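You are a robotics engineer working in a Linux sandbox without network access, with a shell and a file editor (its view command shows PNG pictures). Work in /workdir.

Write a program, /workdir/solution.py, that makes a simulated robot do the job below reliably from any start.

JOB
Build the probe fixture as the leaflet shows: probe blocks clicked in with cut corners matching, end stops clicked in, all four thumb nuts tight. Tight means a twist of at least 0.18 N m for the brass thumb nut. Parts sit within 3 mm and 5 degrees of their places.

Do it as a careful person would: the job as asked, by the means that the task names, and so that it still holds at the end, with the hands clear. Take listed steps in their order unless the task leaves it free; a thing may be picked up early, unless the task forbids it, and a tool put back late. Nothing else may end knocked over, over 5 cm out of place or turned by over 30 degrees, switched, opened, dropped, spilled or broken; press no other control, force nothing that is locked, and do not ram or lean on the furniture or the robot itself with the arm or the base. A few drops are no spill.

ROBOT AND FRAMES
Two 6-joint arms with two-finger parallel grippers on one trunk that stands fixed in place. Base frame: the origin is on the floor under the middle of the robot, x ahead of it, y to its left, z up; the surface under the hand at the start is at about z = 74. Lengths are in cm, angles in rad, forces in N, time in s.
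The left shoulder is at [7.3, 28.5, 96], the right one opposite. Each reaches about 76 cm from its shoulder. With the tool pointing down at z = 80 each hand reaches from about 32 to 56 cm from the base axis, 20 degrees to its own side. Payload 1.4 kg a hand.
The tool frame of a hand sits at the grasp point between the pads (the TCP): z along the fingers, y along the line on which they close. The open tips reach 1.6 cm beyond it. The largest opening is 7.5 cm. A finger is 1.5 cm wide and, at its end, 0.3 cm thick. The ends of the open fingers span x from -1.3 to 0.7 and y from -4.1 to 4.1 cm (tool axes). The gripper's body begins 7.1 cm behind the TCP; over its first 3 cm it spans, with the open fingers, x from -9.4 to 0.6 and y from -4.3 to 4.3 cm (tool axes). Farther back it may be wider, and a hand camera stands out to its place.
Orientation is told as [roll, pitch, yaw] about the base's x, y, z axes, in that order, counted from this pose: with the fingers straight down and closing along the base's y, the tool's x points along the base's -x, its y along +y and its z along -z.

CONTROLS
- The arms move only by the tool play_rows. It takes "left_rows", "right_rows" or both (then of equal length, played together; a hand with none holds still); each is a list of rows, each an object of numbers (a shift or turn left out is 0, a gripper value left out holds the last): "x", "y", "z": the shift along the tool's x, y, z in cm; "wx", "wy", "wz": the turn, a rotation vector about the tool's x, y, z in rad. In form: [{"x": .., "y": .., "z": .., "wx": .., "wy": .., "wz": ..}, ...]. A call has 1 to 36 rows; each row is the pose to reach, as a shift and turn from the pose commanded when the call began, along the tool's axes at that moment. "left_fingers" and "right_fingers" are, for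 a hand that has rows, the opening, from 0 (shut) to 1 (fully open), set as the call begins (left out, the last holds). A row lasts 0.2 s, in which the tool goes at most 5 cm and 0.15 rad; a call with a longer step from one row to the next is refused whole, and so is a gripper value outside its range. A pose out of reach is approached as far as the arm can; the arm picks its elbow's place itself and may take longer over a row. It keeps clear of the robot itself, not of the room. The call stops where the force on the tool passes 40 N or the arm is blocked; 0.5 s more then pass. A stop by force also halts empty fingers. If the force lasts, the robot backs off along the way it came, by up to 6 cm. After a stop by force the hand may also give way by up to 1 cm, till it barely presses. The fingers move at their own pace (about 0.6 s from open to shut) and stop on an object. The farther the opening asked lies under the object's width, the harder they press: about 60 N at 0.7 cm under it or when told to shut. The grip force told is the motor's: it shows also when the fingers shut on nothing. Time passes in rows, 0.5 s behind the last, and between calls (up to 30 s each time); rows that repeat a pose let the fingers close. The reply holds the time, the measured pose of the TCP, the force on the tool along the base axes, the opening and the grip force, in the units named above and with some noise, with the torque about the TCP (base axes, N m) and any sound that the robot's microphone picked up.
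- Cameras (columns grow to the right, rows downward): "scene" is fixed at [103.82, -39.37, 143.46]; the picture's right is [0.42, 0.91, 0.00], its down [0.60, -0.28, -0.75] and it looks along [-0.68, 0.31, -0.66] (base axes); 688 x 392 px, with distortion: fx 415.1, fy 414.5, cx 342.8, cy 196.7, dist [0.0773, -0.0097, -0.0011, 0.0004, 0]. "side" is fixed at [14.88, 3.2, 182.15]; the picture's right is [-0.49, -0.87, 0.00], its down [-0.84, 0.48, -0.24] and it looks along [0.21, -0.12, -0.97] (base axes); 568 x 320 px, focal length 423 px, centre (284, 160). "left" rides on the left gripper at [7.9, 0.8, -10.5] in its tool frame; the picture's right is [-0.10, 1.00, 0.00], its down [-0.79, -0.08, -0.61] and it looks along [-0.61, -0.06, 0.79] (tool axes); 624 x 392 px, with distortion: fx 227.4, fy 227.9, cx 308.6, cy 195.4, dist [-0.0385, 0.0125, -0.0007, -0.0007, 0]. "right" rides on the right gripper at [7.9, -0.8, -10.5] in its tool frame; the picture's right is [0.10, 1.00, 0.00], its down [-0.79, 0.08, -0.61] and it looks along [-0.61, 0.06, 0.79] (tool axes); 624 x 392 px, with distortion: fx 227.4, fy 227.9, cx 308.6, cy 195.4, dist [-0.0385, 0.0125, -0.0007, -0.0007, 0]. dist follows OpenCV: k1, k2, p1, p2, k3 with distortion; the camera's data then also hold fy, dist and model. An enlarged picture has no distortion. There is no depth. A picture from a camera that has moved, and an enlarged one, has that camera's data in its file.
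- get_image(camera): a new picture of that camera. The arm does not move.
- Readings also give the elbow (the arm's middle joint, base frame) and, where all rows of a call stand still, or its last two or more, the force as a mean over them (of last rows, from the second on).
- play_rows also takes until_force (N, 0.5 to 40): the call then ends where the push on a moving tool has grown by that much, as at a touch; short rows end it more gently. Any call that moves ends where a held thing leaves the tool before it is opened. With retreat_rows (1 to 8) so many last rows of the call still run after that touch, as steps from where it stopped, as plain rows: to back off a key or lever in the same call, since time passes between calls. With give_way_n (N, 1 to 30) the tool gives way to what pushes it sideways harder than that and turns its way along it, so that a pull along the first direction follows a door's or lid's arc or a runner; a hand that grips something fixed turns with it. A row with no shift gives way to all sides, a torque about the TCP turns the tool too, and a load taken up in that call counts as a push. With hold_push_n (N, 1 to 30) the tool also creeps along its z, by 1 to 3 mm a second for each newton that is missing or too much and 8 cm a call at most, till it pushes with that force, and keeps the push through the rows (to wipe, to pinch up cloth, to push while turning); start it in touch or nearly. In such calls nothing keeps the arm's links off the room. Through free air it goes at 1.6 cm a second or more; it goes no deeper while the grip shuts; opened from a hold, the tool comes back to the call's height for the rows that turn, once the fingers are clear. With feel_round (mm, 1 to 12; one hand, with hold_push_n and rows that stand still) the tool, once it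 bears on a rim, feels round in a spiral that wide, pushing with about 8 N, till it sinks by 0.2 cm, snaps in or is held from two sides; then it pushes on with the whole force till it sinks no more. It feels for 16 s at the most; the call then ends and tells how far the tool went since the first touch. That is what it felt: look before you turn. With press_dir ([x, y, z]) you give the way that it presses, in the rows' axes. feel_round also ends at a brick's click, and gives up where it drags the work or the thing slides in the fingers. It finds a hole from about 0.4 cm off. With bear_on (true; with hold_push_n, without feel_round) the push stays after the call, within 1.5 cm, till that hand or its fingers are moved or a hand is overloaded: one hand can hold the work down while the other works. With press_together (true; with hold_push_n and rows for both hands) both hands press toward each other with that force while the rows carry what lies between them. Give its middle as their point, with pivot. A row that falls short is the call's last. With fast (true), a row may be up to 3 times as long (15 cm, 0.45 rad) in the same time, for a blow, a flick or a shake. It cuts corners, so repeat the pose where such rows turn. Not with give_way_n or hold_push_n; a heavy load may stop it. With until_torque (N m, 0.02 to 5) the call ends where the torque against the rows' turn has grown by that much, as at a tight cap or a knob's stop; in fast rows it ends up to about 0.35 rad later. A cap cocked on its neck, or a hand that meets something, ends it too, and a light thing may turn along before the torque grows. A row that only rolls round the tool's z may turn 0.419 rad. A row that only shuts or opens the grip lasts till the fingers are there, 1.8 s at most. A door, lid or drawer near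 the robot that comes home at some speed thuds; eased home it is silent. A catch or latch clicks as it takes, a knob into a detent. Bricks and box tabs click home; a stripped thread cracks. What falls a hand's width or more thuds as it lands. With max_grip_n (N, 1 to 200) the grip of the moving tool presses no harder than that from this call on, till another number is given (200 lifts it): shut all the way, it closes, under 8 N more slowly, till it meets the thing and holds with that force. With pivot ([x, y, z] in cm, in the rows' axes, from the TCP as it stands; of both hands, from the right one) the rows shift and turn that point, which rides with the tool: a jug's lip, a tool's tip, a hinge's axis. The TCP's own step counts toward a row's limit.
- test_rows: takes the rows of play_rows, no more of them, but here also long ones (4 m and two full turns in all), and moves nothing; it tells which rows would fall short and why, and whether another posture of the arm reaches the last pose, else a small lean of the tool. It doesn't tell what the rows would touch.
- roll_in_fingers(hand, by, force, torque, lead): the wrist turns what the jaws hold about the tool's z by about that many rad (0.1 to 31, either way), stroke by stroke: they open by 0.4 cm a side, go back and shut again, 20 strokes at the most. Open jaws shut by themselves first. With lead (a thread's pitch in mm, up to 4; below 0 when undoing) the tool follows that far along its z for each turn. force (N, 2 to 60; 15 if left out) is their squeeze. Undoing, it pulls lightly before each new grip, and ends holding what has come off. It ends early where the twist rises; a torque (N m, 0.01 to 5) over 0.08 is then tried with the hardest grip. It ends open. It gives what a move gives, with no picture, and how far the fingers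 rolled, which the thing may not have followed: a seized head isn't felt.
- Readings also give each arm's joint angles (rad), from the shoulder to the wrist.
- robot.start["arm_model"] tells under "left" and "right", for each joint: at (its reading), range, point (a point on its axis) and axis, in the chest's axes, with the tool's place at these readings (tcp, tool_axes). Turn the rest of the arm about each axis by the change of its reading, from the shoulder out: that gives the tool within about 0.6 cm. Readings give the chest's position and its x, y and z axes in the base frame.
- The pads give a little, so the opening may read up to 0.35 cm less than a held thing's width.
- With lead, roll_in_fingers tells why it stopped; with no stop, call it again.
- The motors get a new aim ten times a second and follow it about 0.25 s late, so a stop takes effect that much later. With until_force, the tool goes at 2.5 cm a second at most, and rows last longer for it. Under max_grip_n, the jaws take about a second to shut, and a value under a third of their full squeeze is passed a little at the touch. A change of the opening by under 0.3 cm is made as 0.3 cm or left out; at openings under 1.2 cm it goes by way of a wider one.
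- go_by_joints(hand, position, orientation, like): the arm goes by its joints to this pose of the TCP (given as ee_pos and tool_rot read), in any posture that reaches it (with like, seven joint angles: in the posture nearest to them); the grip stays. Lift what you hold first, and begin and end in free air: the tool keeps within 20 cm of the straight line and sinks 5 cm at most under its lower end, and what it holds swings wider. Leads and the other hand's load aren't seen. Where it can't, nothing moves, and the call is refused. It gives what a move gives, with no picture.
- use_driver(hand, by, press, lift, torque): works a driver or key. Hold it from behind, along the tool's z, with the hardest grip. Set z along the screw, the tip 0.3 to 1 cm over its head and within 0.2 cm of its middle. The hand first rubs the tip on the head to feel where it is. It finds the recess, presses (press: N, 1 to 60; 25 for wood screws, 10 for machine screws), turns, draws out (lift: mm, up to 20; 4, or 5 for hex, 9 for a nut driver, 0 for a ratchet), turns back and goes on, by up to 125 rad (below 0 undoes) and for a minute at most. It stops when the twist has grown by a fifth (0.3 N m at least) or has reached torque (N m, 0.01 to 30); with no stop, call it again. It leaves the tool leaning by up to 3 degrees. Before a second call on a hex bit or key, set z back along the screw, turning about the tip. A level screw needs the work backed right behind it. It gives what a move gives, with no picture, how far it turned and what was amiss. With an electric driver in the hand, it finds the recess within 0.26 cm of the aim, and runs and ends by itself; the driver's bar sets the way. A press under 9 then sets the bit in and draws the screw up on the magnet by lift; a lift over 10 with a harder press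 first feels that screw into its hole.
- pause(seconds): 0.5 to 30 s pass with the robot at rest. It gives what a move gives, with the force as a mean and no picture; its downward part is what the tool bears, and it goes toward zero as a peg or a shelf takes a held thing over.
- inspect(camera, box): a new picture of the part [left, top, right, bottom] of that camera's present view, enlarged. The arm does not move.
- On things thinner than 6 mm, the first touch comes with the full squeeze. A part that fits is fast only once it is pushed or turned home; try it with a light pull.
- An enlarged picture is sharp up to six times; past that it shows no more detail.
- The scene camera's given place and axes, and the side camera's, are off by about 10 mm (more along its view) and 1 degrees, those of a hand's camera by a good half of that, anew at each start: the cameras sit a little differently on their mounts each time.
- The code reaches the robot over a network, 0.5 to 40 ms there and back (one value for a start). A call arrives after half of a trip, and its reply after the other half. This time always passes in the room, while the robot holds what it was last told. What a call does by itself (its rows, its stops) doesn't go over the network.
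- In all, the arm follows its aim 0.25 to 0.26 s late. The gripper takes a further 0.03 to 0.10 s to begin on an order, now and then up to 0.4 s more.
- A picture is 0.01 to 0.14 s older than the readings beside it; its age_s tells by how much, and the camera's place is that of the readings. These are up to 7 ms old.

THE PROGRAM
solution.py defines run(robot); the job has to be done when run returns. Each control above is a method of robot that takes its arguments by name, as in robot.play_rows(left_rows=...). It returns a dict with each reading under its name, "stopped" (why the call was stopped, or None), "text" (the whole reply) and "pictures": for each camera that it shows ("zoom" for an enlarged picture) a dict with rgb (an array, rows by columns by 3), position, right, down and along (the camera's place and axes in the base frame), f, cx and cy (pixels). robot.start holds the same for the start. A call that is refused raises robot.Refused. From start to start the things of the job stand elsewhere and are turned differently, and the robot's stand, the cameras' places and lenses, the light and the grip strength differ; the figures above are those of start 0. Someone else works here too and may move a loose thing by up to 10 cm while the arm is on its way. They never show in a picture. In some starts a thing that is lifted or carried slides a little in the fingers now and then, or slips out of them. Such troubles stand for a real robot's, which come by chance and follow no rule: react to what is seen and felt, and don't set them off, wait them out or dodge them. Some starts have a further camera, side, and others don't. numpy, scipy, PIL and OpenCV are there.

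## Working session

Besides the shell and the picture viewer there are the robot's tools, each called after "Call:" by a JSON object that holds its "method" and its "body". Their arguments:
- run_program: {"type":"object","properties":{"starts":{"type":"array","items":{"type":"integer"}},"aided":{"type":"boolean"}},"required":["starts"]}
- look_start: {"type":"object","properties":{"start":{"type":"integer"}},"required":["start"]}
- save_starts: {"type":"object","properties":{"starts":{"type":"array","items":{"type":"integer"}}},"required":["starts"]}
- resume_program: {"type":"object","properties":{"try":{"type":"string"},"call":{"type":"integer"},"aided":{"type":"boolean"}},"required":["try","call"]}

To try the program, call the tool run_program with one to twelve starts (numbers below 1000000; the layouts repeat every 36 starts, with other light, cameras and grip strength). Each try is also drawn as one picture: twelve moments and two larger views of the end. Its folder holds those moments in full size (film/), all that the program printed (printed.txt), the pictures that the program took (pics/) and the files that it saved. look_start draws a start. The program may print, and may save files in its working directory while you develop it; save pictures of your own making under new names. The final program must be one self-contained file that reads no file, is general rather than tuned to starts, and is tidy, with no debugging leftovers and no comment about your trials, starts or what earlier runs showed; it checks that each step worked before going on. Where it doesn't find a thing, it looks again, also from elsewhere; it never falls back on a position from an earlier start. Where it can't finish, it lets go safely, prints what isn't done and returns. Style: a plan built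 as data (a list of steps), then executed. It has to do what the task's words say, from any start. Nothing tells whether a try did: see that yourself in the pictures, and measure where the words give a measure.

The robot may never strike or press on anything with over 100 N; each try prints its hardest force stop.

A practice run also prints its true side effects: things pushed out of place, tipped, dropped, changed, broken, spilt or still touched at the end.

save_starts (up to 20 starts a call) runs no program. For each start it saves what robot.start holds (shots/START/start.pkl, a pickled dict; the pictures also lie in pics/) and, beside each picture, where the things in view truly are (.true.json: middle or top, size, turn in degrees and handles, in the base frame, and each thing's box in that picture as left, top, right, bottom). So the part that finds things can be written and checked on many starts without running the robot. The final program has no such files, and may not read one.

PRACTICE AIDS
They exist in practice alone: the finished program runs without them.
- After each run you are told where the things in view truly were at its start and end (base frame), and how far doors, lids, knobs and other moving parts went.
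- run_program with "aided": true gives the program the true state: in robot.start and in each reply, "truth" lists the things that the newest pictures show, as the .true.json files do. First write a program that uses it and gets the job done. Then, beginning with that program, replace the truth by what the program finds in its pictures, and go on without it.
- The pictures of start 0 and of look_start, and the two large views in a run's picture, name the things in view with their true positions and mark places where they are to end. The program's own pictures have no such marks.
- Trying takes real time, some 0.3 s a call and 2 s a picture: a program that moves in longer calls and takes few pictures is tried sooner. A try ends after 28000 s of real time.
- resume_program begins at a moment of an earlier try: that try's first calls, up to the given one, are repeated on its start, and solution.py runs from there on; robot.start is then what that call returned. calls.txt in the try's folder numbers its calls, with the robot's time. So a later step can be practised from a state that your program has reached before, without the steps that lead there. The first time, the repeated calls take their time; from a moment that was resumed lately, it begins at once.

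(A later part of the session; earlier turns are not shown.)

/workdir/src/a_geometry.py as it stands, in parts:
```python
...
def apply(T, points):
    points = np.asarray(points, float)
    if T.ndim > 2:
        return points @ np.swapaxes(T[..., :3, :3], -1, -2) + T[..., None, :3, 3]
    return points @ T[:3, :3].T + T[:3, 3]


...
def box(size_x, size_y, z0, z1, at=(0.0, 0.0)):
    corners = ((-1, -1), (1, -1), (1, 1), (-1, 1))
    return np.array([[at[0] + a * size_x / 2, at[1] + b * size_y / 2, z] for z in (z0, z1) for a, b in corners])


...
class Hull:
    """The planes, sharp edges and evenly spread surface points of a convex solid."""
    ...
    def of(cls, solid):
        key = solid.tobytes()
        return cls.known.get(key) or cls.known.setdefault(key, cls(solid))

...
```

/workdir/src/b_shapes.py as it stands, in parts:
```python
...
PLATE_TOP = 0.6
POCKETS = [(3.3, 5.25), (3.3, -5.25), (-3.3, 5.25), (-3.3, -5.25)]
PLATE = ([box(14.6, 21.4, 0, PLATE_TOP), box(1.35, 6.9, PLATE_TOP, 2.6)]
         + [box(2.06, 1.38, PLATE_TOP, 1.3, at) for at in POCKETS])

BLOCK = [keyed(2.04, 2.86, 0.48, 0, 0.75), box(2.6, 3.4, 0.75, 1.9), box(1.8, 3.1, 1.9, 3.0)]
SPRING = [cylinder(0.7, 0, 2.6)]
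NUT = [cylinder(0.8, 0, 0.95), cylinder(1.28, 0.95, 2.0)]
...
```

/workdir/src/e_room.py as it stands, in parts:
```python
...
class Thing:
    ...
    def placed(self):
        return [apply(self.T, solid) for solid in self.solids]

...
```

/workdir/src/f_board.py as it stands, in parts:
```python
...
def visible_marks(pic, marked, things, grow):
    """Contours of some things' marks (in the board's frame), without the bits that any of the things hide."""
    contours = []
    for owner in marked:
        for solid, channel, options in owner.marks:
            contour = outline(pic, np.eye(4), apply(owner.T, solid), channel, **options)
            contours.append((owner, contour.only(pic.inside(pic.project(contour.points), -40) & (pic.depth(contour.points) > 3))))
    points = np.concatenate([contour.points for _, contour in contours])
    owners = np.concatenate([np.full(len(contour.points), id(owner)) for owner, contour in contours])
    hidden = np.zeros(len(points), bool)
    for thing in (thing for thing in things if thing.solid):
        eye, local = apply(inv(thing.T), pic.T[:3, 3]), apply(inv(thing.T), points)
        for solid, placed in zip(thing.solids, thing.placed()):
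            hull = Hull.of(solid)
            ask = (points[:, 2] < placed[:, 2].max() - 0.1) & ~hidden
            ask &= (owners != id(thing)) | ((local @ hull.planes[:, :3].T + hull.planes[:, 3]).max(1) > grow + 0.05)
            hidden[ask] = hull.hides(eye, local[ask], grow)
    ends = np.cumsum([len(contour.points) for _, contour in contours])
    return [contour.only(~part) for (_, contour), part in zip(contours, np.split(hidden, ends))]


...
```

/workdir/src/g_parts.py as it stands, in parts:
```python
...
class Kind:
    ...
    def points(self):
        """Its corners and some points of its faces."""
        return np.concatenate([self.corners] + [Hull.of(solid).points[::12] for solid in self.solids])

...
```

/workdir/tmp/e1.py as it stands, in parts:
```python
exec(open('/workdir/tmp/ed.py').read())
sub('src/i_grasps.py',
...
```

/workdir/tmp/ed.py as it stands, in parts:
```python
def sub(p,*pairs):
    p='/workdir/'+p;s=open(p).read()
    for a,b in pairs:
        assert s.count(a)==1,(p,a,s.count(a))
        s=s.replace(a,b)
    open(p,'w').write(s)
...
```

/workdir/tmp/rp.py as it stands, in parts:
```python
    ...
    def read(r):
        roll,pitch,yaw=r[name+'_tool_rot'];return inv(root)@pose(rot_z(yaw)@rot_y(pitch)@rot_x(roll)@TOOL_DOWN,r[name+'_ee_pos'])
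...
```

```bash
cd /workdir && cat src/c_vision.py
```

```text
# ---------------------------------------------------------------- pictures and shape fitting

def sample(image, uv):
    uv = np.asarray(uv, np.float32)
    grid = uv[None] if uv.ndim == 2 else uv
    out = cv2.remap(image, grid[..., 0], grid[..., 1], cv2.INTER_LINEAR, borderMode=cv2.BORDER_REPLICATE)
    return out[0] if uv.ndim == 2 else out


def camera_pose(data):
    u, _, v = np.linalg.svd(np.array([data["right"], data["down"], data["along"]], float).T)
    return pose(u @ v, data["position"])


def straightened(data):
    """A camera's picture without the distortion of its lens."""
    K = np.array([[data["f"], 0, data["cx"] - 0.5], [0, data["f"], data["cy"] - 0.5], [0, 0, 1]])
    return {**data, "rgb": cv2.undistort(data["rgb"], K, np.array(data.get("dist", np.zeros(5)), float))}


def disc(radius):
    size = 2 * max(int(round(radius)), 0) + 1
    return cv2.getStructuringElement(cv2.MORPH_ELLIPSE, (size, size))


class Picture:
    """An undistorted picture, its camera's pose T, and the pixels that the gripper hides."""
    recent_channels = {}

    def __init__(self, data, T):
        self.rgb, self.T = data["rgb"], T
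        self.f, self.centre = data["f"], np.array([data["cx"], data["cy"]]) - 0.5
        self.size = np.array(self.rgb.shape[1::-1])
        self.hidden = np.zeros(self.rgb.shape[:2], np.uint8)
        self.explained = self.hidden.copy()
        self.stamp = object()

    def project(self, points):
        c = apply(inv(self.T), points)
        return c[..., :2] / np.maximum(c[..., 2:], 0.5) * self.f + self.centre

    def depth(self, points):
        return apply(inv(self.T), points)[..., 2]

    def rays(self, uv):
        xy = (np.asarray(uv, float) - self.centre) / self.f
        return np.concatenate([xy, np.ones_like(xy[..., :1])], -1) @ self.T[:3, :3].T

    def on_plane(self, uv, z):
        d = self.rays(uv)
        return self.T[:3, 3] + d * ((z - self.T[2, 3]) / np.minimum(d[..., 2:], -1e-3))

    def inside(self, uv, border=2):
        return ((uv > border) & (uv < self.size - 1 - border)).all(-1)

    def paint(self, solids, grow=0.0, mask=None):
        """Mask of the outlines of convex solids, grown by so many pixels."""
        mask = np.zeros_like(self.hidden) if mask is None else mask
        for solid in solids:
            solid = solid[self.depth(solid) > 1.0]
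            if len(solid) > 2:
                hull = cv2.convexHull((np.clip(self.project(solid), -6000, 6000) * 8).astype(np.int32))
                cv2.fillConvexPoly(mask, hull, 1, cv2.LINE_8, 3)
                if grow >= 0.5:
                    cv2.polylines(mask, [hull], True, 1, int(2 * grow), cv2.LINE_8, 3)
        return mask

    def closeup(self, point, span):
        """The square of this width around a point, seen head-on at a fixed number of pixels to the cm."""
        way = point - self.T[:3, 3]
        T = pose(turn_between(self.T[:3, 2], way) @ self.T[:3, :3], self.T[:3, 3])
        n, f = int(span * CLOSEUP_SCALE), CLOSEUP_SCALE * max(norm(way), 5.0)
        crop = Picture({"rgb": np.zeros((n, n, 3), np.uint8), "f": f, "cx": n / 2, "cy": n / 2}, T)
        uv = self.project(T[:3, 3] + 20 * crop.rays(np.stack(np.meshgrid(np.arange(n), np.arange(n)), -1)))
        crop.rgb = sample(cv2.GaussianBlur(self.rgb, (0, 0), max(0.35 * self.f / f, 0.1)), uv)
        crop.hidden = sample(self.hidden, uv) | ~self.inside(uv, 0)
        return crop

    def moved(self, pixels):
        """The same picture with its optical centre shifted."""
        twin = copy.copy(self)
        twin.centre = self.centre + pixels
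        return twin

    def channel(self, name):
        """A picture that is about 1 on things of the named colour and 0 elsewhere."""
        key, cache = (self.stamp, name), self.recent_channels
        if key in cache:
            value = cache.pop(key)
        elif name == "rgb":
            value = cv2.GaussianBlur(self.rgb.astype(np.float32), (0, 0), 0.7)
        else:
            r, g, b = cv2.split(self.channel("rgb"))
            value = CHANNELS[name](r, g, b, np.maximum(np.maximum(r, g), b)).astype(np.float32)
        cache[key] = value
        if len(cache) > 48:
            del cache[next(iter(cache))]
        return value


CLOSEUP_SCALE = 30


def ramp(x, low, high):
    return np.clip((x - low) / (high - low), 0, 1)


def wiry(r, g, b, v, scale=CLOSEUP_SCALE):
    """High where a picture with so many pixels to the cm is dense with thin lines."""
    grey = (r + g + b) / 3
    high, low = (cv2.morphologyEx(grey, op, disc(0.17 * scale)) for op in (cv2.MORPH_CLOSE, cv2.MORPH_OPEN))
    contrast = (high - low) / (high + 40)
    usual = cv2.dilate(cv2.GaussianBlur(contrast, (0, 0), 0.2 * scale), np.ones((int(1.4 * scale),) * 2))
    lines = ramp(contrast / np.clip(0.6 * usual, 0.1, 0.3), 0.42, 1.0)
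    lines = cv2.morphologyEx(cv2.morphologyEx(lines, cv2.MORPH_CLOSE, disc(0.3 * scale)), cv2.MORPH_OPEN, disc(0.2 * scale))
    return cv2.GaussianBlur(lines, (0, 0), 0.04 * scale)


def blackish(r, g, b, v):
    """High where the picture is grey and much darker than the things around."""
    return ramp(v / (cv2.blur(cv2.dilate(v, np.ones((15, 15))), (61, 61)) + 10), 0.5, 0.22) \
        * ramp((v - np.minimum(np.minimum(r, g), b)) / (v + 20), 0.4, 0.25)


CHANNELS = {
    "board": lambda r, g, b, v: ramp((r - b) / (v + 20), 0.03, 0.33) * ramp((r - g) / (v + 20), 0.03, 0.14),
    "orange": lambda r, g, b, v: ramp((r - b) / (v + 20), 0.10, 0.45) * ramp((g - b) / (v + 20), 0.04, 0.11)
    * ramp((r + 50 * ramp(r, 232, 252) - g) / (v + 20), 0.08, 0.22),
    "red": lambda r, g, b, v: ramp((r - g) / (v + 20), 0.10, 0.40) * ramp((g - b) / (v + 20), 0.14, 0.07),
    "green": lambda r, g, b, v: ramp((g - np.maximum(r, b * 0.9)) / (v + 20), 0.07, 0.24),
    "blue": lambda r, g, b, v: ramp((b - (r + g) / 2) / (v + 20), 0.14, 0.34),
    "yellow": lambda r, g, b, v: ramp((g - b) / (v + 20), 0.07, 0.32) * ramp((g - r) / (v + 20), 0.14, 0.04)
    * ramp((g - b + 3) / (np.abs(r - b) + 6), 0.42, 0.55),
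    "light": lambda r, g, b, v: np.minimum(np.minimum(r, g), b) / 120,
    "dark": lambda r, g, b, v: -np.log(v + 15) * 1.5,
    "brass": lambda r, g, b, v: np.maximum(
        ramp((r - b) / (v + 20), 0.12, 0.40) * ramp((g - b) / (np.abs(r - b) + 6), 0.25, 0.45),
        ramp(g, 225, 248) * (0.5 + ramp(r - b, 5, 40) / 2)),
    "wire": wiry,
    "distant wire": functools.partial(wiry, scale=17),
    "black": blackish,
}


@dataclass
class Contour:
    """Points on a model edge with their directions; the named channel is high on their inner side."""
    points: np.ndarray
    directions: np.ndarray
    channel: str = None
    rounding: float = 0.0
    max_reach: float = 1e3
    least: float = 0.2
    glossy: bool = False    # whether glare may turn the inner side white

    def only(self, keep, **changes):
        return replace(self, points=self.points[keep], directions=self.directions[keep], **changes)


def outline(pic, T, solid, channel, step=5.0, **options):
    """The contour of a convex solid (given in the frame T) as the picture's camera sees it."""
    rays = unit(apply(inv(pic.T) @ T, solid))
    c = rays @ turn_between(UP, rays.sum(0))
    xy = c[:, :2] / np.maximum(c[:, 2:], 0.02) * 1000
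    i = cv2.convexHull(xy.astype(np.float32), returnPoints=False, clockwise=False)[:, 0]
    return chain(pic, T, solid[i], solid[np.roll(i, -1)], channel, step, **options)


def chain(pic, T, starts, ends, channel, step=5.0, **options):
    """The contour along straight pieces."""
    depth = np.maximum(pic.depth(apply(T, (starts + ends) / 2)), 8.0)
    length = norm(ends - starts) * pic.f / depth + 1e-9
    total = np.r_[0, np.cumsum(length)]
    n = int(np.clip(total[-1] / step, 14, 300))
    t = (np.arange(n) + 0.5) * total[-1] / n
    k = np.searchsorted(total, t) - 1
    along = ends[k] - starts[k]
    return Contour(starts[k] + along * ((t - total[k]) / length[k])[:, None], unit(along), channel, **options)


def peak(profile, weight):
    """Index (with fraction) and height of each row's weighted maximum."""
    k = np.argmax((profile * weight)[:, 1:-1], 1) + 1
    rows = np.arange(len(k))
    a, b, c = profile[rows, k - 1], profile[rows, k], profile[rows, k + 1]
    return k + np.clip(0.5 * (a - c) / np.minimum(a - 2 * b + c, -1e-6), -1, 1), b


def find_edges(pic, T, contour, reach, hidden):
    """Seeks the picture's edges across a contour: points, normals, places found, seen, found."""
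    world = apply(T, contour.points)
    uv, depth = pic.project(world), pic.depth(world)
    tangent = unit(pic.project(world + 0.01 * contour.directions @ T[:3, :3].T) - uv)
    normal = np.c_[tangent[:, 1], -tangent[:, 0]]
    bulge = normal * (contour.rounding * pic.f / np.maximum(depth, 1))[:, None]
    uv = uv + bulge
    pace = max(0.5, reach / 12)

    def profile(image, at, offsets):
        grid = at[:, None] + normal[:, None] * offsets[None, :, None]
        return sum(sample(image, grid + tangent[:, None] * k) for k in (-1.5, 0, 1.5)) / 3

    def colour_edge(at, offsets, weight):
        p = profile(pic.channel("rgb"), at, np.r_[offsets[0] - 0.5, offsets, offsets[-1] + 0.5])
        k, height = peak(norm(p[:, 2:] - p[:, :-2]), weight)
        return at + normal * (offsets[0] + 0.5 * k)[:, None], height

    if contour.channel:
        offsets = np.arange(-reach - 4 * pace, reach + 4.01 * pace, pace)
        p = profile(pic.channel(contour.channel), uv, offsets)
        fall = (p[:, :-6] + p[:, 1:-5] - p[:, 5:-1] - p[:, 6:]) / 2
        if contour.glossy:
            p = profile(pic.channel("rgb"), uv, offsets)
            glare = ramp(p[:, :-6].min(-1), 150, 220) * ramp((p[:, 1:-5] - p[:, 5:-1]).max(-1), 5, 40)
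            fall = np.maximum(fall, 0.7 * glare)
        offsets = offsets[3:-3]
        k, height = peak(fall, 1 - 0.35 * (offsets / reach) ** 2)
        edge, found = uv + normal * (offsets[0] + pace * k)[:, None], height > contour.least
        if reach < 6 and contour.channel != "wire":
            offsets = np.arange(-2, 2.01, 0.5)
            edge = colour_edge(edge, offsets, 1 - 0.12 * offsets ** 2)[0]
    else:
        offsets = np.arange(-reach - 0.5, reach + 0.51, 0.5)
        edge, height = colour_edge(uv, offsets, 1 - 0.3 * (offsets / reach) ** 2)
        found = height > 5
    seen = pic.inside(uv) & (depth > 4) & (sample(hidden, uv) == 0)
    return contour.points, normal, edge - bulge, seen, seen & found & pic.inside(edge) & (sample(hidden, edge) == 0)


@dataclass
class Fit:
    T: np.ndarray
    information: np.ndarray
    matched: float
    count: int
    pics: list


def fit_pose(pics, contours, T, spread, reaches, hidden=None, centre=None, play=1e-3):
    """Moves the pose T till the model's contours lie on the pictures' edges.

    spread holds the prior's deviations about `centre` (T if left out) in the model's axes, or its
    information matrix; reaches the search distances in pixels, one a round.  Each picture may
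    shift by about `play` pixels.
    """
    centre = T if centre is None else centre
    prior = np.eye(6 + 2 * len(pics)) / play ** 2
    prior[:6, :6] = np.diag(1 / np.square(spread)) if np.ndim(spread) == 1 else spread
    hidden = hidden or [pic.hidden for pic in pics]
    shifts = np.zeros((len(pics), 2))
    for reach in reaches:
        edges, seen = [], 0
        for k, (pic, mask) in enumerate(zip(pics, hidden)):
            found_here = [(np.zeros((0, 3)), np.zeros((0, 2)), np.zeros((0, 2)))]
            for contour in contours(pic, T):
                if reach <= contour.max_reach and len(contour.points):
                    points, normal, edge, visible, found = find_edges(pic.moved(shifts[k]), T, contour, reach, mask)
                    found_here.append((points[found], normal[found], edge[found]))
                    seen += visible.sum() if contour.channel else found.sum()
            edges.append([np.concatenate(column) for column in zip(*found_here)])
        if sum(len(e[0]) for e in edges) < 8:
            return Fit(T, np.zeros((6, 6)), 0.0, 0, pics)
        for scale in (reach / 2, reach / 4, reach / 5):
            rows, errors = [], []
            for k, (pic, (points, normal, edge)) in enumerate(zip(pics, edges)):
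                M = inv(pic.T) @ T
                c = apply(M, points)
                xy = c[:, :2] / c[:, 2:]
                errors.append(((xy * pic.f + pic.centre + shifts[k] - edge) * normal).sum(1))
                slope = (np.c_[normal, -(normal * xy).sum(1)] * pic.f / c[:, 2:]) @ M[:3, :3]
                rows.append(np.c_[slope, np.cross(points, slope), np.kron(np.eye(len(pics))[k], normal)])
            J, error, scale = np.concatenate(rows), np.concatenate(errors), max(scale, 0.6)
            weight = 1 / (1 + (error / scale) ** 2) ** 2 / (1.5 * scale) ** 2
            information = (J.T * weight) @ J
            state = np.r_[six(inv(centre) @ T), shifts.ravel()]
            step = np.linalg.solve(information + prior, -J.T @ (weight * error) - prior @ state)
            T, shifts = T @ motion(step[:6]), shifts + step[6:].reshape(-1, 2)
    count = int((np.abs(error + J @ step) < 1.3).sum())
    return Fit(T, information[:6, :6], count / max(seen, 1), count, [pic.moved(s) for pic, s in zip(pics, shifts)])
```

```bash
cd /workdir && sed -n 1,110p src/g_parts.py && cat src/i_grasps.py
```

```text
# ---------------------------------------------------------------- the loose parts and how they lie

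@dataclass(eq=False)
class Kind:
    """A kind of part.  Its frame has the origin under its middle and z up, as it is to be fitted."""
    name: str
    solids: list
    colours: list           # for each solid: its channel, or None if it doesn't show as a surface
    rounding: float         # radius of the main solid's edges
    lookalikes: list        # turns about the main solid's middle that leave it looking the same
    symmetries: list        # turns about the main solid's middle that give the same part
    closings: tuple         # the tool's yaws, in the part's frame, at which the fingers can take it
    main: int = 1
    bore: float = 0.0       # radius of a hole along z
    count: int = 4
    grip: float = 200.0     # the hardest squeeze for it, N
    weight: float = 0.0     # N, where it matters to the arm
    blur: float = 0.15      # how far a picture may misplace it when it is in the fingers

    @property
    def colour(self):
        return self.colours[self.main]

    @property
    def middle(self):
        return (self.solids[self.main].min(0) + self.solids[self.main].max(0)) / 2

    @property
    def corners(self):
        return np.concatenate(self.solids)

    def points(self):
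        """Its corners and some points of its faces."""
        return np.concatenate([self.corners] + [Hull.of(solid).points[::12] for solid in self.solids])

    @property
    def round(self):
        return len(self.symmetries) > 2

    def copies(self, T):
        """All poses in which the part is just as it is at T."""
        return T @ np.array([about(self.middle, R) for R in self.symmetries])

    def attitudes(self):
        """Orientations, spread over all there are, in which the coloured solids look different."""
        shown = np.concatenate([s for s, c in zip(self.solids, self.colours) if c == self.colour]) - self.middle
        ways = sorted((w for w in itertools.product((0, 1, -1), repeat=3) if any(w)), key=lambda w: np.abs(w).sum())
        probes = unit(np.array(ways) + [0.3, 0.1, 0.2])
        turns, shapes = [], np.zeros((1, len(probes)))
        for way, yaw in itertools.product(ways, np.arange(24) * 15 * DEG):
            R = rot_z(yaw) @ turn_between(np.add(way, [1e-6, 0, 0]), UP)
            shape = (shown @ R.T @ probes.T).max(0)
            if np.abs(shapes - shape).max(1).min() > 0.12:
                turns.append(R)
                shapes = np.r_[shapes, shape[None]]
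        return np.array(turns)


HALF_TURNS = [np.eye(3), rot_z(math.pi), rot_x(math.pi), rot_y(math.pi)]
ALL_ROUND = list(rot_z(np.arange(24) * 15 * DEG))
BLOCKS = [Kind(colour + " probe block", BLOCK, ["black", colour, None], 0.08, HALF_TURNS, HALF_TURNS[:1],
               (0, 90, 180, 270), count=1) for colour in ("green", "blue", "yellow", "red")]
SPRINGS = Kind("spring", SPRING, ["wire"], 0.0, [np.eye(3)], ALL_ROUND + [rot_y(math.pi) @ R for R in ALL_ROUND], (0,), 0,
               grip=20, blur=0.25)
NUTS = Kind("thumb nut", NUT, ["brass", "brass"], 0.12, [np.eye(3), rot_x(math.pi)], ALL_ROUND, (0,), bore=0.42, grip=35)
STOPS = Kind("end stop", STOP, ["orange", "orange"], 0.08, [rot_x(k * math.pi / 2) for k in range(4)], HALF_TURNS[:2], (0, 90))
PLATES = Kind("floating plate", PLATE, [], 0.0, [], HALF_TURNS[:2], (0, 90), count=1, weight=1.5, blur=0.0)
WARM = [BLOCKS[2], NUTS, STOPS]     # kinds whose colours may be taken for one another
LOOKS = [BLOCKS[:1], BLOCKS[1:2], BLOCKS[3:], WARM, [SPRINGS]]
GROUNDS = ("tray", "base", PLATES.name)
LETTERING = box(1.6, 17, BOARD_TOP, BOARD_TOP, (-7.0, 0))
BOARD_SIDES = [box(0, 23, 0, BOARD_TOP, (x, 0)) for x in (-8, 8)] + [box(16, 0, 0, BOARD_TOP, (0, y)) for y in (-11.5, 11.5)]
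DECOYS = {"base": {"orange": BASE, "brass": BASE, "yellow": BASE[1:5],
                   "wire": BASE[1:] + BOARD_SIDES + [LETTERING] + [ring(0.7, BOARD_TOP, at) for at in DOTS]},
          "tray": {"wire": TRAY[1:]}, PLATES.name: {"wire": PLATE}}


@dataclass(eq=False)
class Part(Thing):
    kind: Kind = None
    keyed: bool = False     # whether a block's cut corners have been seen
    sure: bool = False      # whether its pose is known well enough to take it
    failures: int = 0       # how often it has been tried
    refusals: int = 0       # how often it would not go into its socket

    @property
    def middle(self):
        return apply(self.T, self.kind.middle)


def shrunk(solid, by):
    """A box or cylinder with its faces moved inward."""
    middle, half = (solid.min(0) + solid.max(0)) / 2, np.ptp(solid, axis=0) / 2
    return middle + (solid - middle) * (half - by) / half


def covered(pic, T, points, things):
    """Which of the points (in the frame T) the things hide from the picture's camera."""
    hidden = np.zeros(len(points), bool)
    sight = np.linspace(T[:3, 3], pic.T[:3, 3], 16)
    for thing in things:
        eye, local, line = (apply(inv(thing.T), p) for p in (pic.T[:3, 3], apply(T, points), sight))
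        for solid in thing.solids:
            if norm(np.maximum(np.maximum(solid.min(0) - line, line - solid.max(0)), 0)).min() < 3.2:
                hidden |= Hull.of(solid).hides(eye, local)
    return hidden


# ---------------------------------------------------------------- planning grasps and regrasps

PITCHES = np.arange(-180, 180, 7.5) * DEG
HOVER = 4.5
WIDE, NARROW = 1.8, 0.7             # how much wider than a part the fingers open


class Holds:
    """The ways to hold a kind of part, by class (closing and pitch) and by the pads' offset."""

    @staticmethod
    @functools.lru_cache(maxsize=None)
    def of(kind):
        return Holds(kind)

    def __init__(self, kind):
        half = np.ptp(kind.solids[kind.main], axis=0) / 2
        yaws, self.pitches = (a.ravel() for a in np.meshgrid(np.array(kind.closings) * DEG, PITCHES, indexing="ij"))
        R = tool_turn(yaws, self.pitches)
        self.widths = (2 * np.abs(R[:, :, 1]) @ half).round(2)
        offsets = np.array([(x, 0, z) for x in (0, -0.3, 0.3, -0.55, 0.55) for z in (0, -0.3, -0.6, 0.2, 0.4, 0.6, 0.8)])
        places = kind.middle + offsets @ np.swapaxes(rot_z(yaws), 1, 2) - (R @ PAD)[:, None]
        self.tools = pose(R[:, None], places)
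        grid = np.stack(np.meshgrid(np.linspace(-1, 1, 15) * (not kind.round), 0, np.linspace(-1, 1, 15)), -1).reshape(-1, 3)
        face = (grid @ np.swapaxes(rot_z(yaws), 1, 2) * half)[:, None]
        x, _, z = np.moveaxis(apply(inv(self.tools), face + kind.middle), -1, 0)
        touch = (ramp(z, 1.6, 1.3) * ramp(x, 0.68, 0.35) * ramp(x + 0.5 * (1.6 - z), -0.8, -0.45))[..., None] + 1e-6
        centre = (touch * face).sum(2) / touch.sum(2)
        extent = np.sqrt((touch * (face - centre[:, :, None]) ** 2).sum((2, 3)) / touch.sum((2, 3)))
        self.costs = 2.5 * norm(centre[..., :2]) + 12 * np.maximum(0.42 - extent, 0) + 0.3 * norm(offsets) \
            + 4 * (self.widths > MAX_OPENING - WIDE)[:, None]
        self.costs[(extent < 0.14) | (touch.max((2, 3)) < 0.6)] = np.inf
        if kind is PLATES:
            self.costs[clearance([], shift(z=-PLATE_TOP) @ self.tools, 2.0) < 0.2] = np.inf
        # Fingertips that reach down to the shoulder of a part that clicks in would bear on the rim of its socket.
        tips = apply(self.tools, np.array([[0.7, 0, 1.6], [-0.8, 0, 1.6], [-1.6, 0, 0.8]]))[..., 2].min(-1)
        self.pressing = 4 * ramp(tips - kind.solids[kind.main][:, 2].min(), 0.6, 0) ** 2 * (kind in (*BLOCKS, STOPS))


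def leeway(arm, tools):
    """The joints' slack with the tool at these poses and above them."""
    return np.minimum(arm.slack(arm.joints(tools)), arm.slack(arm.joints(above(tools, HOVER))))


def reach_costs(arm, tools, things, least=0.045):
    """What it costs to have the tool at these poses and above them; infinite if it can't get there."""
    slack, lean = leeway(arm, tools), np.arccos(np.clip(-tools[..., 2, 2], -1, 1))
    good = np.asarray((slack > least) & (lean < 1.25))
    costs = np.where(good, 2.5 * ramp(slack, 0.25, 0.04) ** 2 + 1.5 * lean ** 2, np.inf)
    costs[good] += squeeze_costs(clearance(things, above(tools[good], HOVER), 3.5, cap=1.5), 0.1, 1.5)
    return costs


def squeeze_costs(gaps, least, ample):
    return np.where(gaps > least, 5 * ramp(gaps, ample, least) ** 2, np.inf)


def room_costs(things, tools, width, tight=np.inf):
    """What it costs that the fingers at these poses have little room to open; and how far they may open.

    `tight` is the cost of having no room to open at all.
    """
    gaps = np.minimum.accumulate([clearance(things, tools, width + more, cap=0.5) for more in (-0.2, NARROW, WIDE)])
    costs = squeeze_costs(gaps, -0.05, 0.45) + [[tight], [0.8], [0]]
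    return costs.min(0), width + np.where(costs[2] <= costs[1], WIDE, NARROW)


def rest_costs(arm, tools, things):
    """What it costs to let go of a part, or to take it, in the open with the tool at these poses."""
    costs = reach_costs(arm, tools, things)
    good = np.isfinite(costs)
    costs[good] += squeeze_costs(clearance(things, tools[good], 4.5, cap=1.0, table=False), 0.2, 1.0)
    return costs


def hold_costs(arm, kind, poses, things, sweep=0, tight=np.inf):
    """For each hold, at the best of these poses of the part: its cost, that pose's index, the opening.

    With a sweep, the arm has to reach so many further poses in a row as well.
    """
    holds = Holds.of(kind)
    nominal = poses[:, None] @ holds.tools[:, 0]
    good, reach = (np.abs(nominal[..., 2, 1]) < 0.6) & (nominal[..., 2, 2] < -0.3), np.full(nominal.shape[:2], np.inf)
    good[good] = clearance([], nominal[good], 2.0) > -0.9
    reach[good] = reach_costs(arm, nominal[good], things)
    reach = np.max([np.roll(reach, k, 0) for k in range(sweep + 1)], 0)
    costs = reach[:, :, None] + np.where(np.isfinite(holds.costs), 0, np.inf)
    openings = np.zeros(costs.shape)
    for width in np.unique(holds.widths):
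        index = np.nonzero(np.isfinite(costs) & (holds.widths == width)[:, None])
        tools = poses[index[0]] @ holds.tools[index[1:]]
        room, openings[index] = room_costs(things, tools, width, tight)
        costs[index] += room + squeeze_costs(leeway(arm, tools), 0.03, 0.06)
    best = costs.argmin(0)
    return costs.min(0), best, np.take_along_axis(openings, best[None], 0)[0]


def rested(kind, R, spot):
    """Poses of a part that is turned by R and touches the table, with its middle over the spots."""
    low = (kind.corners @ np.swapaxes(R, -1, -2))[..., 2].min(-1)
    return pose(R, np.asarray(spot) - (R @ kind.middle) * [1, 1, 0] - low[..., None] * UP)


@dataclass
class Move:
    """One pick and put.  `hold` is the tool's pose in the part's frame; without `rest` the part goes to its place."""
    cost: float
    arm: Arm
    start: np.ndarray
    hold: np.ndarray
    width: float
    opening: float
    rest: np.ndarray = None
    askew: bool = False     # whether the fingers merely nip the part, wherever they can


class Rests:
    """The ways to rest a part on the table, by side, spot and yaw, and the cost that is still to come from each.

    A part may be let go tipped by a few steps of pitch, from where it falls onto its side.
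    """

    TIPS = np.array([0, -1, 1, -2, 2, -3, 3])

    def __init__(self, arms, kind, spots, things, finish):
        self.kind, self.spots, holds = kind, spots, Holds.of(kind)
        self.sides = np.array([np.eye(3), rot_y(math.pi / 2), rot_y(-math.pi / 2)] + [rot_y(math.pi)] * (kind in (NUTS, STOPS))
                              + [rot_x(k * math.pi / 2) for k in (1, -1) if not kind.round])
        self.poses = rested(kind, (np.array(ALL_ROUND) @ self.sides[:, None])[:, None], spots[:, None]).reshape(len(self.sides), -1, 4, 4)
        level = np.abs((self.poses[:, :1] @ holds.tools[:, 0])[..., 2, 1:2]) < 0.1
        table = np.where(level, squeeze_costs(clearance([], self.poses[:, :1, None] @ holds.tools, 2.0, cap=0.5), 0.05, 0.45), np.inf)
        self.reach = np.full((len(arms), *self.poses.shape[:2], len(holds.tools)), np.inf)
        for (a, arm), (side, classes) in itertools.product(enumerate(arms), enumerate(np.isfinite(table + holds.costs).any(-1))):
            self.reach[a, side][:, classes] = rest_costs(arm, self.poses[side][:, None] @ holds.tools[classes, 0], things)
        taking = self.reach.copy()
        for side in np.flatnonzero(np.abs(self.sides[:, 2, 2]) > 0.5) if kind.round else ():
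            taking[:, side] = self.reach[:, side].reshape(len(arms), len(spots), len(ALL_ROUND), -1).min(2).repeat(len(ALL_ROUND), 1)
        tips, onward = self.TIPS[:5 if kind in (SPRINGS, STOPS) else 7], finish
        for _ in range(4):
            self.value = (taking + (table + holds.costs + onward[:, None]).min(-1)[:, :, None]).min((0, 3)) + 3
            putting = (self.reach + self.value[:, :, None]).min(2)[..., None] + table
            self.costs = np.array([putting[:, :, self.tipped(np.arange(len(holds.tools)), tip)] + 0.45 * tip ** 2 for tip in tips])
            onward = np.minimum(finish, self.costs.min((0, 2)))

    @staticmethod
    def tipped(c, tip):
        return c - c % len(PITCHES) + (c + tip) % len(PITCHES)

    def best_for(self, a, c, k):
        """The pose in which arm a best lets go of the part that it has in the hold of class c and offset k."""
        tools = Holds.of(self.kind).tools[:, k, :3, :3]
        tip, side = np.unravel_index(np.argmin(self.costs[:, a, :, c, k]), (len(self.costs), len(self.sides)))
        landing = self.tipped(c, self.TIPS[tip])
        node = np.argmin(self.reach[a, side, :, landing] + self.value[side])
        return rested(self.kind, self.poses[side, node, :3, :3] @ tools[landing] @ tools[c].T, self.spots[node // len(ALL_ROUND)])

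    def as_it_lies(self, T):
        """Rests for a part that keeps the attitude that it has at T, and the cost still to come from each."""
        turns = self.kind.copies(T)[:, None, :3, :3] @ np.swapaxes(self.sides, 1, 2)
        copy, side = np.unravel_index(turns[..., 2, 2].argmax(), turns.shape[:2])
        R = np.array(ALL_ROUND) @ rot_z(-yaw_of(turns[copy, side])) @ T[:3, :3]
        return rested(self.kind, R, self.spots[:, None]).reshape(-1, 4, 4), self.value[side]


def nips(part, ways):
    """Tool poses that nip a part without regard to its faces; the widths nipped and spanned, and how poor each nip is.

    Each way holds the tool's yaw, pitch and roll, and the pads' offset from the part's middle.
    """
    kind, R = part.kind, tool_turn(*ways.T[:3])
    tools = pose(R, part.middle + ways[:, 3:] - R @ PAD)
    points = apply(inv(tools) @ part.T, kind.points)
    x, y, z = np.moveaxis(points, -1, 0)
    between = (z < 1.5) & (x < 0.6) & (x + 1.6 - z > -0.7)
    ends = [np.where(between, side * y, -9) for side in (1, -1)]
    weights = np.array([np.exp((end - end.max(1, keepdims=True)) / 0.05) for end in ends])[..., None]
    high, low = (weights * points).sum(2) / weights.sum(2)
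    centre, tools = (high + low) / 2, tools @ pose(p=(high + low) / 2 * [0, 1, 0])
    across = np.abs(R[:, :, 1] @ part.T[:3, :3])
    aligned = np.maximum(norm(across[:, :2]), across[:, 2] * (kind is NUTS)) if kind.round else across.max(1)
    costs = 12 * (norm((high - low)[:, ::2]) / (high - low)[:, 1].clip(0.1)) ** 2 + 30 * (1 - aligned) \
        + 3 * ramp(between.mean(1), 0.55, 0.15) + 2 * norm((apply(inv(tools), part.middle[None])[:, 0] - centre)[:, ::2]) ** 2
    on_pins = (weights[..., 0] * (kind.points[:, 2] > kind.solids[kind.main][:, 2].max() + 0.01)).max((0, 2)) > 0.01
    spans = 2 * np.where(z < 2.0, np.abs(y - centre[:, 1:2]), 0).max(1)
    return tools, (high - low)[:, 1], np.ceil(spans / 0.3) * 0.3, np.where(on_pins | (between.mean(1) < 0.15), np.inf, costs)


def plan_nip(arms, part, things, rests, shun):
    """The best way to merely nip a part that is hard to get at, and to take it into the open."""
    poses, values = rests.as_it_lies(part.T)
    rng, moves = np.random.default_rng(part.failures), [Move(np.inf, arms[0], part.T, part.T, 0, 0)]
    for arm in arms:
        ways = np.c_[rng.uniform(-1, 1, (2500, 3)) * [math.pi, 0.95, 0.9], rng.normal(0.35 * UP, 0.25, (2500, 3))]
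        for scatter in (0.12, 0.06, 0.03, 0):
            tools, widths, spans, costs = nips(part, ways)
            costs, openings = costs + reach_costs(arm, tools, things) + shun(arm, tools), spans.copy()
            for span in np.unique(spans):
                good = np.isfinite(costs) & (spans == span)
                room, openings[good] = room_costs(things, tools[good], span)
                costs[good] += room
            ways = ways[np.argsort(costs)[:12]]
            ways = np.r_[ways, rng.normal(ways.repeat(30, 0), scatter * np.array([2, 1, 1.5, 1, 1, 1]))]
        for k in np.argsort(costs)[:min(5, np.isfinite(costs).sum())]:
            hold = inv(part.T) @ tools[k]
            total = costs[k] + values + rest_costs(arm, poses @ hold, things) + 8 * ramp(clearance([], poses @ hold, spans[k]), 0.1, -0.6)
            moves.append(Move(total.min() + 2, arm, part.T, hold, widths[k], openings[k], poses[total.argmin()], True))
    return min(moves, key=lambda move: move.cost)


def plan_move(arms, part, goals, sweep, things, spots, shun):
    """The first move of the cheapest way to get a part to one of the goal poses, resting it on the table if need be."""
    kind, holds = part.kind, Holds.of(part.kind)
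    copies, others = kind.copies(part.T), [thing for thing in things if thing is not part]
    now, which, openings = (np.array(a) for a in zip(*[hold_costs(arm, kind, copies, others) for arm in arms]))
    now = now + holds.costs + np.array([shun(arm, copies[i] @ holds.tools) for arm, i in zip(arms, which)])
    finish = np.array([hold_costs(arm, kind, goals, others, sweep, 2.0 if kind in BLOCKS else np.inf)[0] for arm in arms]) \
        + 1.5 * holds.pitches[:, None] ** 2 + holds.pressing

    def move(costs):
        index = np.unravel_index(np.argmin(costs), costs.shape)
        return Move(costs[index], arms[index[0]], copies[which[index]], holds.tools[index[1:]], holds.widths[index[1]],
                    openings[index]), index

    best = move(now + finish)[0]
    if best.cost < 7 or not len(spots) or not np.isfinite(finish).any():
        return best
    rests = Rests(arms, kind, spots, others, finish)
    detour, index = move(now + rests.costs.min((0, 2)))
    if detour.cost < best.cost:
        best = replace(detour, rest=rests.best_for(*index))
    return best if best.cost < 11 else min(best, plan_nip(arms, part, others, rests, shun), key=lambda move: move.cost)


def plan_press(arms, part, things):
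    """The grasp of a part that stands in its place in which an arm gives way the least under a push."""
    holds, copies, moves = Holds.of(part.kind), part.kind.copies(part.T), []
    for arm in arms:
        costs, which, openings = hold_costs(arm, part.kind, copies, things)
        give = np.abs(arm.lead_for(arm.joints(copies[which] @ holds.tools), 30 * UP, part.middle)).max(-1)
        costs = np.nan_to_num(costs + holds.costs + 5 * holds.pressing + 40 * give, nan=np.inf, posinf=np.inf)
        index = np.unravel_index(costs.argmin(), costs.shape)
        moves.append(Move(costs[index], arm, copies[which[index]], holds.tools[index], holds.widths[index[0]], openings[index]))
    move = min(moves, key=lambda move: move.cost)
    if not np.isfinite(move.cost):
        raise Trouble(f"the {part.name} can't be reached for pressing")
    return move
```

```bash
cd /workdir && cat tmp/ed.py && python3 - <<'E'
exec(open('tmp/ed.py').read())
sub('src/b_shapes.py',("""         + [box(2.06, 1.38, PLATE_TOP, 1.3, at) for at in POCKETS])
""","""         + [box(2.06, 1.38, PLATE_TOP, 1.3, at) for at in POCKETS])
PLATE_AROUND_WINDOWS = (PLATE[1:] + [box(14.6, 6.8, 0, PLATE_TOP, (0, y)) for y in (-7.3, 7.3)]
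                        + [box(size, 7.8, 0, PLATE_TOP, (x, 0)) for size, x in ((2.7, -5.95), (4.0, 0), (2.7, 5.95))])
"""))
sub('src/f_board.py',("""        for solid, placed in zip(thing.solids, thing.placed()):
            hull = Hull.of(solid)
            ask = (points[:, 2] < placed[:, 2].max() - 0.1) & ~hidden
""","""        for solid in PLATE_AROUND_WINDOWS if thing.solids is PLATE else thing.solids:
            hull = Hull.of(solid)
            ask = (points[:, 2] < apply(thing.T, solid)[:, 2].max() - 0.1) & ~hidden
"""))
E
grep -n "class Hull" -A45 src/a_geometry.py; for r in runs/041_*; do echo $r; awk '/SNAP 8 /{f=1} /SNAP 9 /{f=0} f' $r/log.txt | grep -E "pick|touched|lowered" | tail -5 | cut -c1-110; done
```

```text
def sub(p,*pairs):
    p='/workdir/'+p;s=open(p).read()
    for a,b in pairs:
        assert s.count(a)==1,(p,a,s.count(a))
        s=s.replace(a,b)
    open(p,'w').write(s)
def between(p,a,b,new):
    p='/workdir/'+p;s=open(p).read();i=s.index(a);j=s.index(b,i) if b else len(s)
    open(p,'w').write(s[:i]+new+s[j:])
148:class Hull:
149-    """The planes, sharp edges and evenly spread surface points of a convex solid."""
150-    known = {}
151-
152-    @classmethod
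153-    def of(cls, solid):
154-        key = solid.tobytes()
155-        return cls.known.get(key) or cls.known.setdefault(key, cls(solid))
156-
157-    def __init__(self, solid):
158-        hull = ConvexHull(solid)
159-        self.planes = np.unique(hull.equations.round(6), axis=0)
160-        i, k = np.nonzero(((hull.equations[:, None, :3] * hull.equations[hull.neighbors, :3]).sum(-1) < 0.5)
161-                          & (hull.neighbors > np.arange(len(hull.neighbors))[:, None]))
162-        self.edges = solid[np.stack([hull.simplices[i, (k + 1) % 3], hull.simplices[i, (k + 2) % 3]], 1)]
163-        self.sides = np.stack([hull.equations[i], hull.equations[hull.neighbors[i, k]]], 1)
164-        a, b, c = np.swapaxes(solid[hull.simplices], 0, 1)
165-        areas = np.cumsum(norm(np.cross(b - a, c - a))) / 2
166-        n = np.arange(1500)
167-        facet = np.searchsorted(areas, (n + 0.5) / len(n) * areas[-1])
168-        u, v = np.sqrt(n * 0.7548777 % 1)[:, None], (n * 0.5698403 % 1)[:, None]
169-        self.points = (1 - u) * a[facet] + u * (1 - v) * b[facet] + u * v * c[facet]
170-        self.normals = hull.equations[facet, :3] * areas[-1] / len(n)
171-
172-    def hides(self, eye, points, grow=-0.015):
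173-        """Whether the solid lies between the eye and each of the points."""
174-        a = points @ self.planes[:, :3].T + self.planes[:, 3] - grow
175-        b = self.planes[:, :3] @ eye + self.planes[:, 3] - grow
176-        t = a / np.where(a == b, 1e-9, a - b)
177-        return np.where(a > 0, np.where(b > 0, 2, t), 0).max(-1) < np.where((a <= 0) & (b > 0), t, 1).min(-1)
runs/041_start109
[664 841s] lowered [ 2.6  -4.05 13.85]
[673 850s] touched [1.69 1.69] [ 5.64  1.46 15.3 ]
[674 852s] lowered [ 3.88 -0.78 13.79]
[684 862s] touched [-1.69 -1.69] [-0.97 -0.33  6.34]
[685 864s] lowered [-0.93 -3.07  1.25]
runs/041_start110
[608 844s] pick floating plate left cost 0.1 open 3.2 lean 0 rest None 
[634 880s] touched [0. 0.] [-0.93 -0.7   9.03]
[635 881s] lowered [0.76 0.64 0.81]
runs/041_start113
[586 789s] touched [0. 0.] [ 1.62 -1.37 15.16]
[587 791s] lowered [ 1.71 -1.39 15.16]
[596 800s] touched [0. 0.] [-1.08  0.52  6.35]
[597 802s] lowered [-0.08 -1.27  1.64]
[598 803s] lowered [ 0.45 -0.33  1.34]
runs/041_start114
[683 920s] pick floating plate left cost 0.5 open 3.2 lean 15 rest None 
[710 958s] touched [0. 0.] [-0.43  0.81  4.92]
[711 960s] lowered [ 0.55 -1.02  0.41]
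runs/041_start116
[786 1032s] pick floating plate left cost 0.5 open 3.2 lean 15 rest None 
[812 1065s] touched [0. 0.] [ 2.28 -1.29 14.34]
[813 1066s] lowered [ 1.83 -1.38 15.27]
[823 1077s] touched [0. 0.] [-0.22  1.34  8.85]
[824 1078s] lowered [0.96 0.47 1.08]
runs/041_start118
[850 1121s] pick floating plate left cost 0.7 open 3.2 lean 15 rest None 
[875 1152s] touched [0. 0.] [-1.4  -1.07  4.68]
[876 1153s] lowered [ 0.97 -0.48  1.45]
runs/041_start119
[740 981s] lowered [ 2.52  0.1  14.34]
[749 990s] touched [1.3 0. ] [ 3.03  0.47 13.83]
[750 991s] lowered [ 3.19 -0.69 14.93]
[760 1002s] touched [-1.3  0. ] [-0.76  0.73  7.24]
[761 1004s] lowered [ 0.02 -1.72  1.36]
runs/041_start120
[711 913s] lowered [ 3.05 -2.77 13.45]
[720 922s] touched [1.69 1.69] [ 3.59  2.14 12.96]
[721 924s] lowered [ 4.02  0.19 13.24]
[731 935s] touched [-1.69 -1.69] [-1.63 -0.02  7.03]
[732 936s] lowered [-0.41 -2.2   1.42]
runs/041_start121
[1785 2125s] touched [2.99 0.  ] [ 4.49 -2.02 13.96]
[1786 2127s] lowered [ 5.37 -2.03 15.24]
[1796 2137s] touched [-2.99  0.  ] [-1.31 -2.05 14.84]
[1797 2139s] lowered [-3.27 -1.83  6.59]
[1798 2140s] lowered [-2.56 -1.21  0.81]
runs/041_start122
[493 677s] pick floating plate left cost 0.5 open 3.2 lean 8 rest None 
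[518 709s] touched [0. 0.] [-1.13  0.    7.19]
[519 710s] lowered [ 0.3  -0.02  0.66]
runs/041_start130
[593 837s] pick floating plate left cost 0.8 open 3.2 lean 22 rest None 
[620 877s] touched [0. 0.] [-1.5   0.15  6.32]
[621 879s] lowered [ 0.09 -1.35  0.84]
runs/041_start140
[708 918s] pick floating plate left cost 5.3 open 8.7 lean 30 rest None 
[720 933s] pick floating plate left cost 6.0 open 8.7 lean 38 rest None 
[739 954s] pick floating plate left cost 7.8 open 8.7 lean 30 rest None 
[764 983s] touched [0. 0.] [-1.03  0.16  7.32]
[765 984s] lowered [ 0.95  0.54 -0.71]
```

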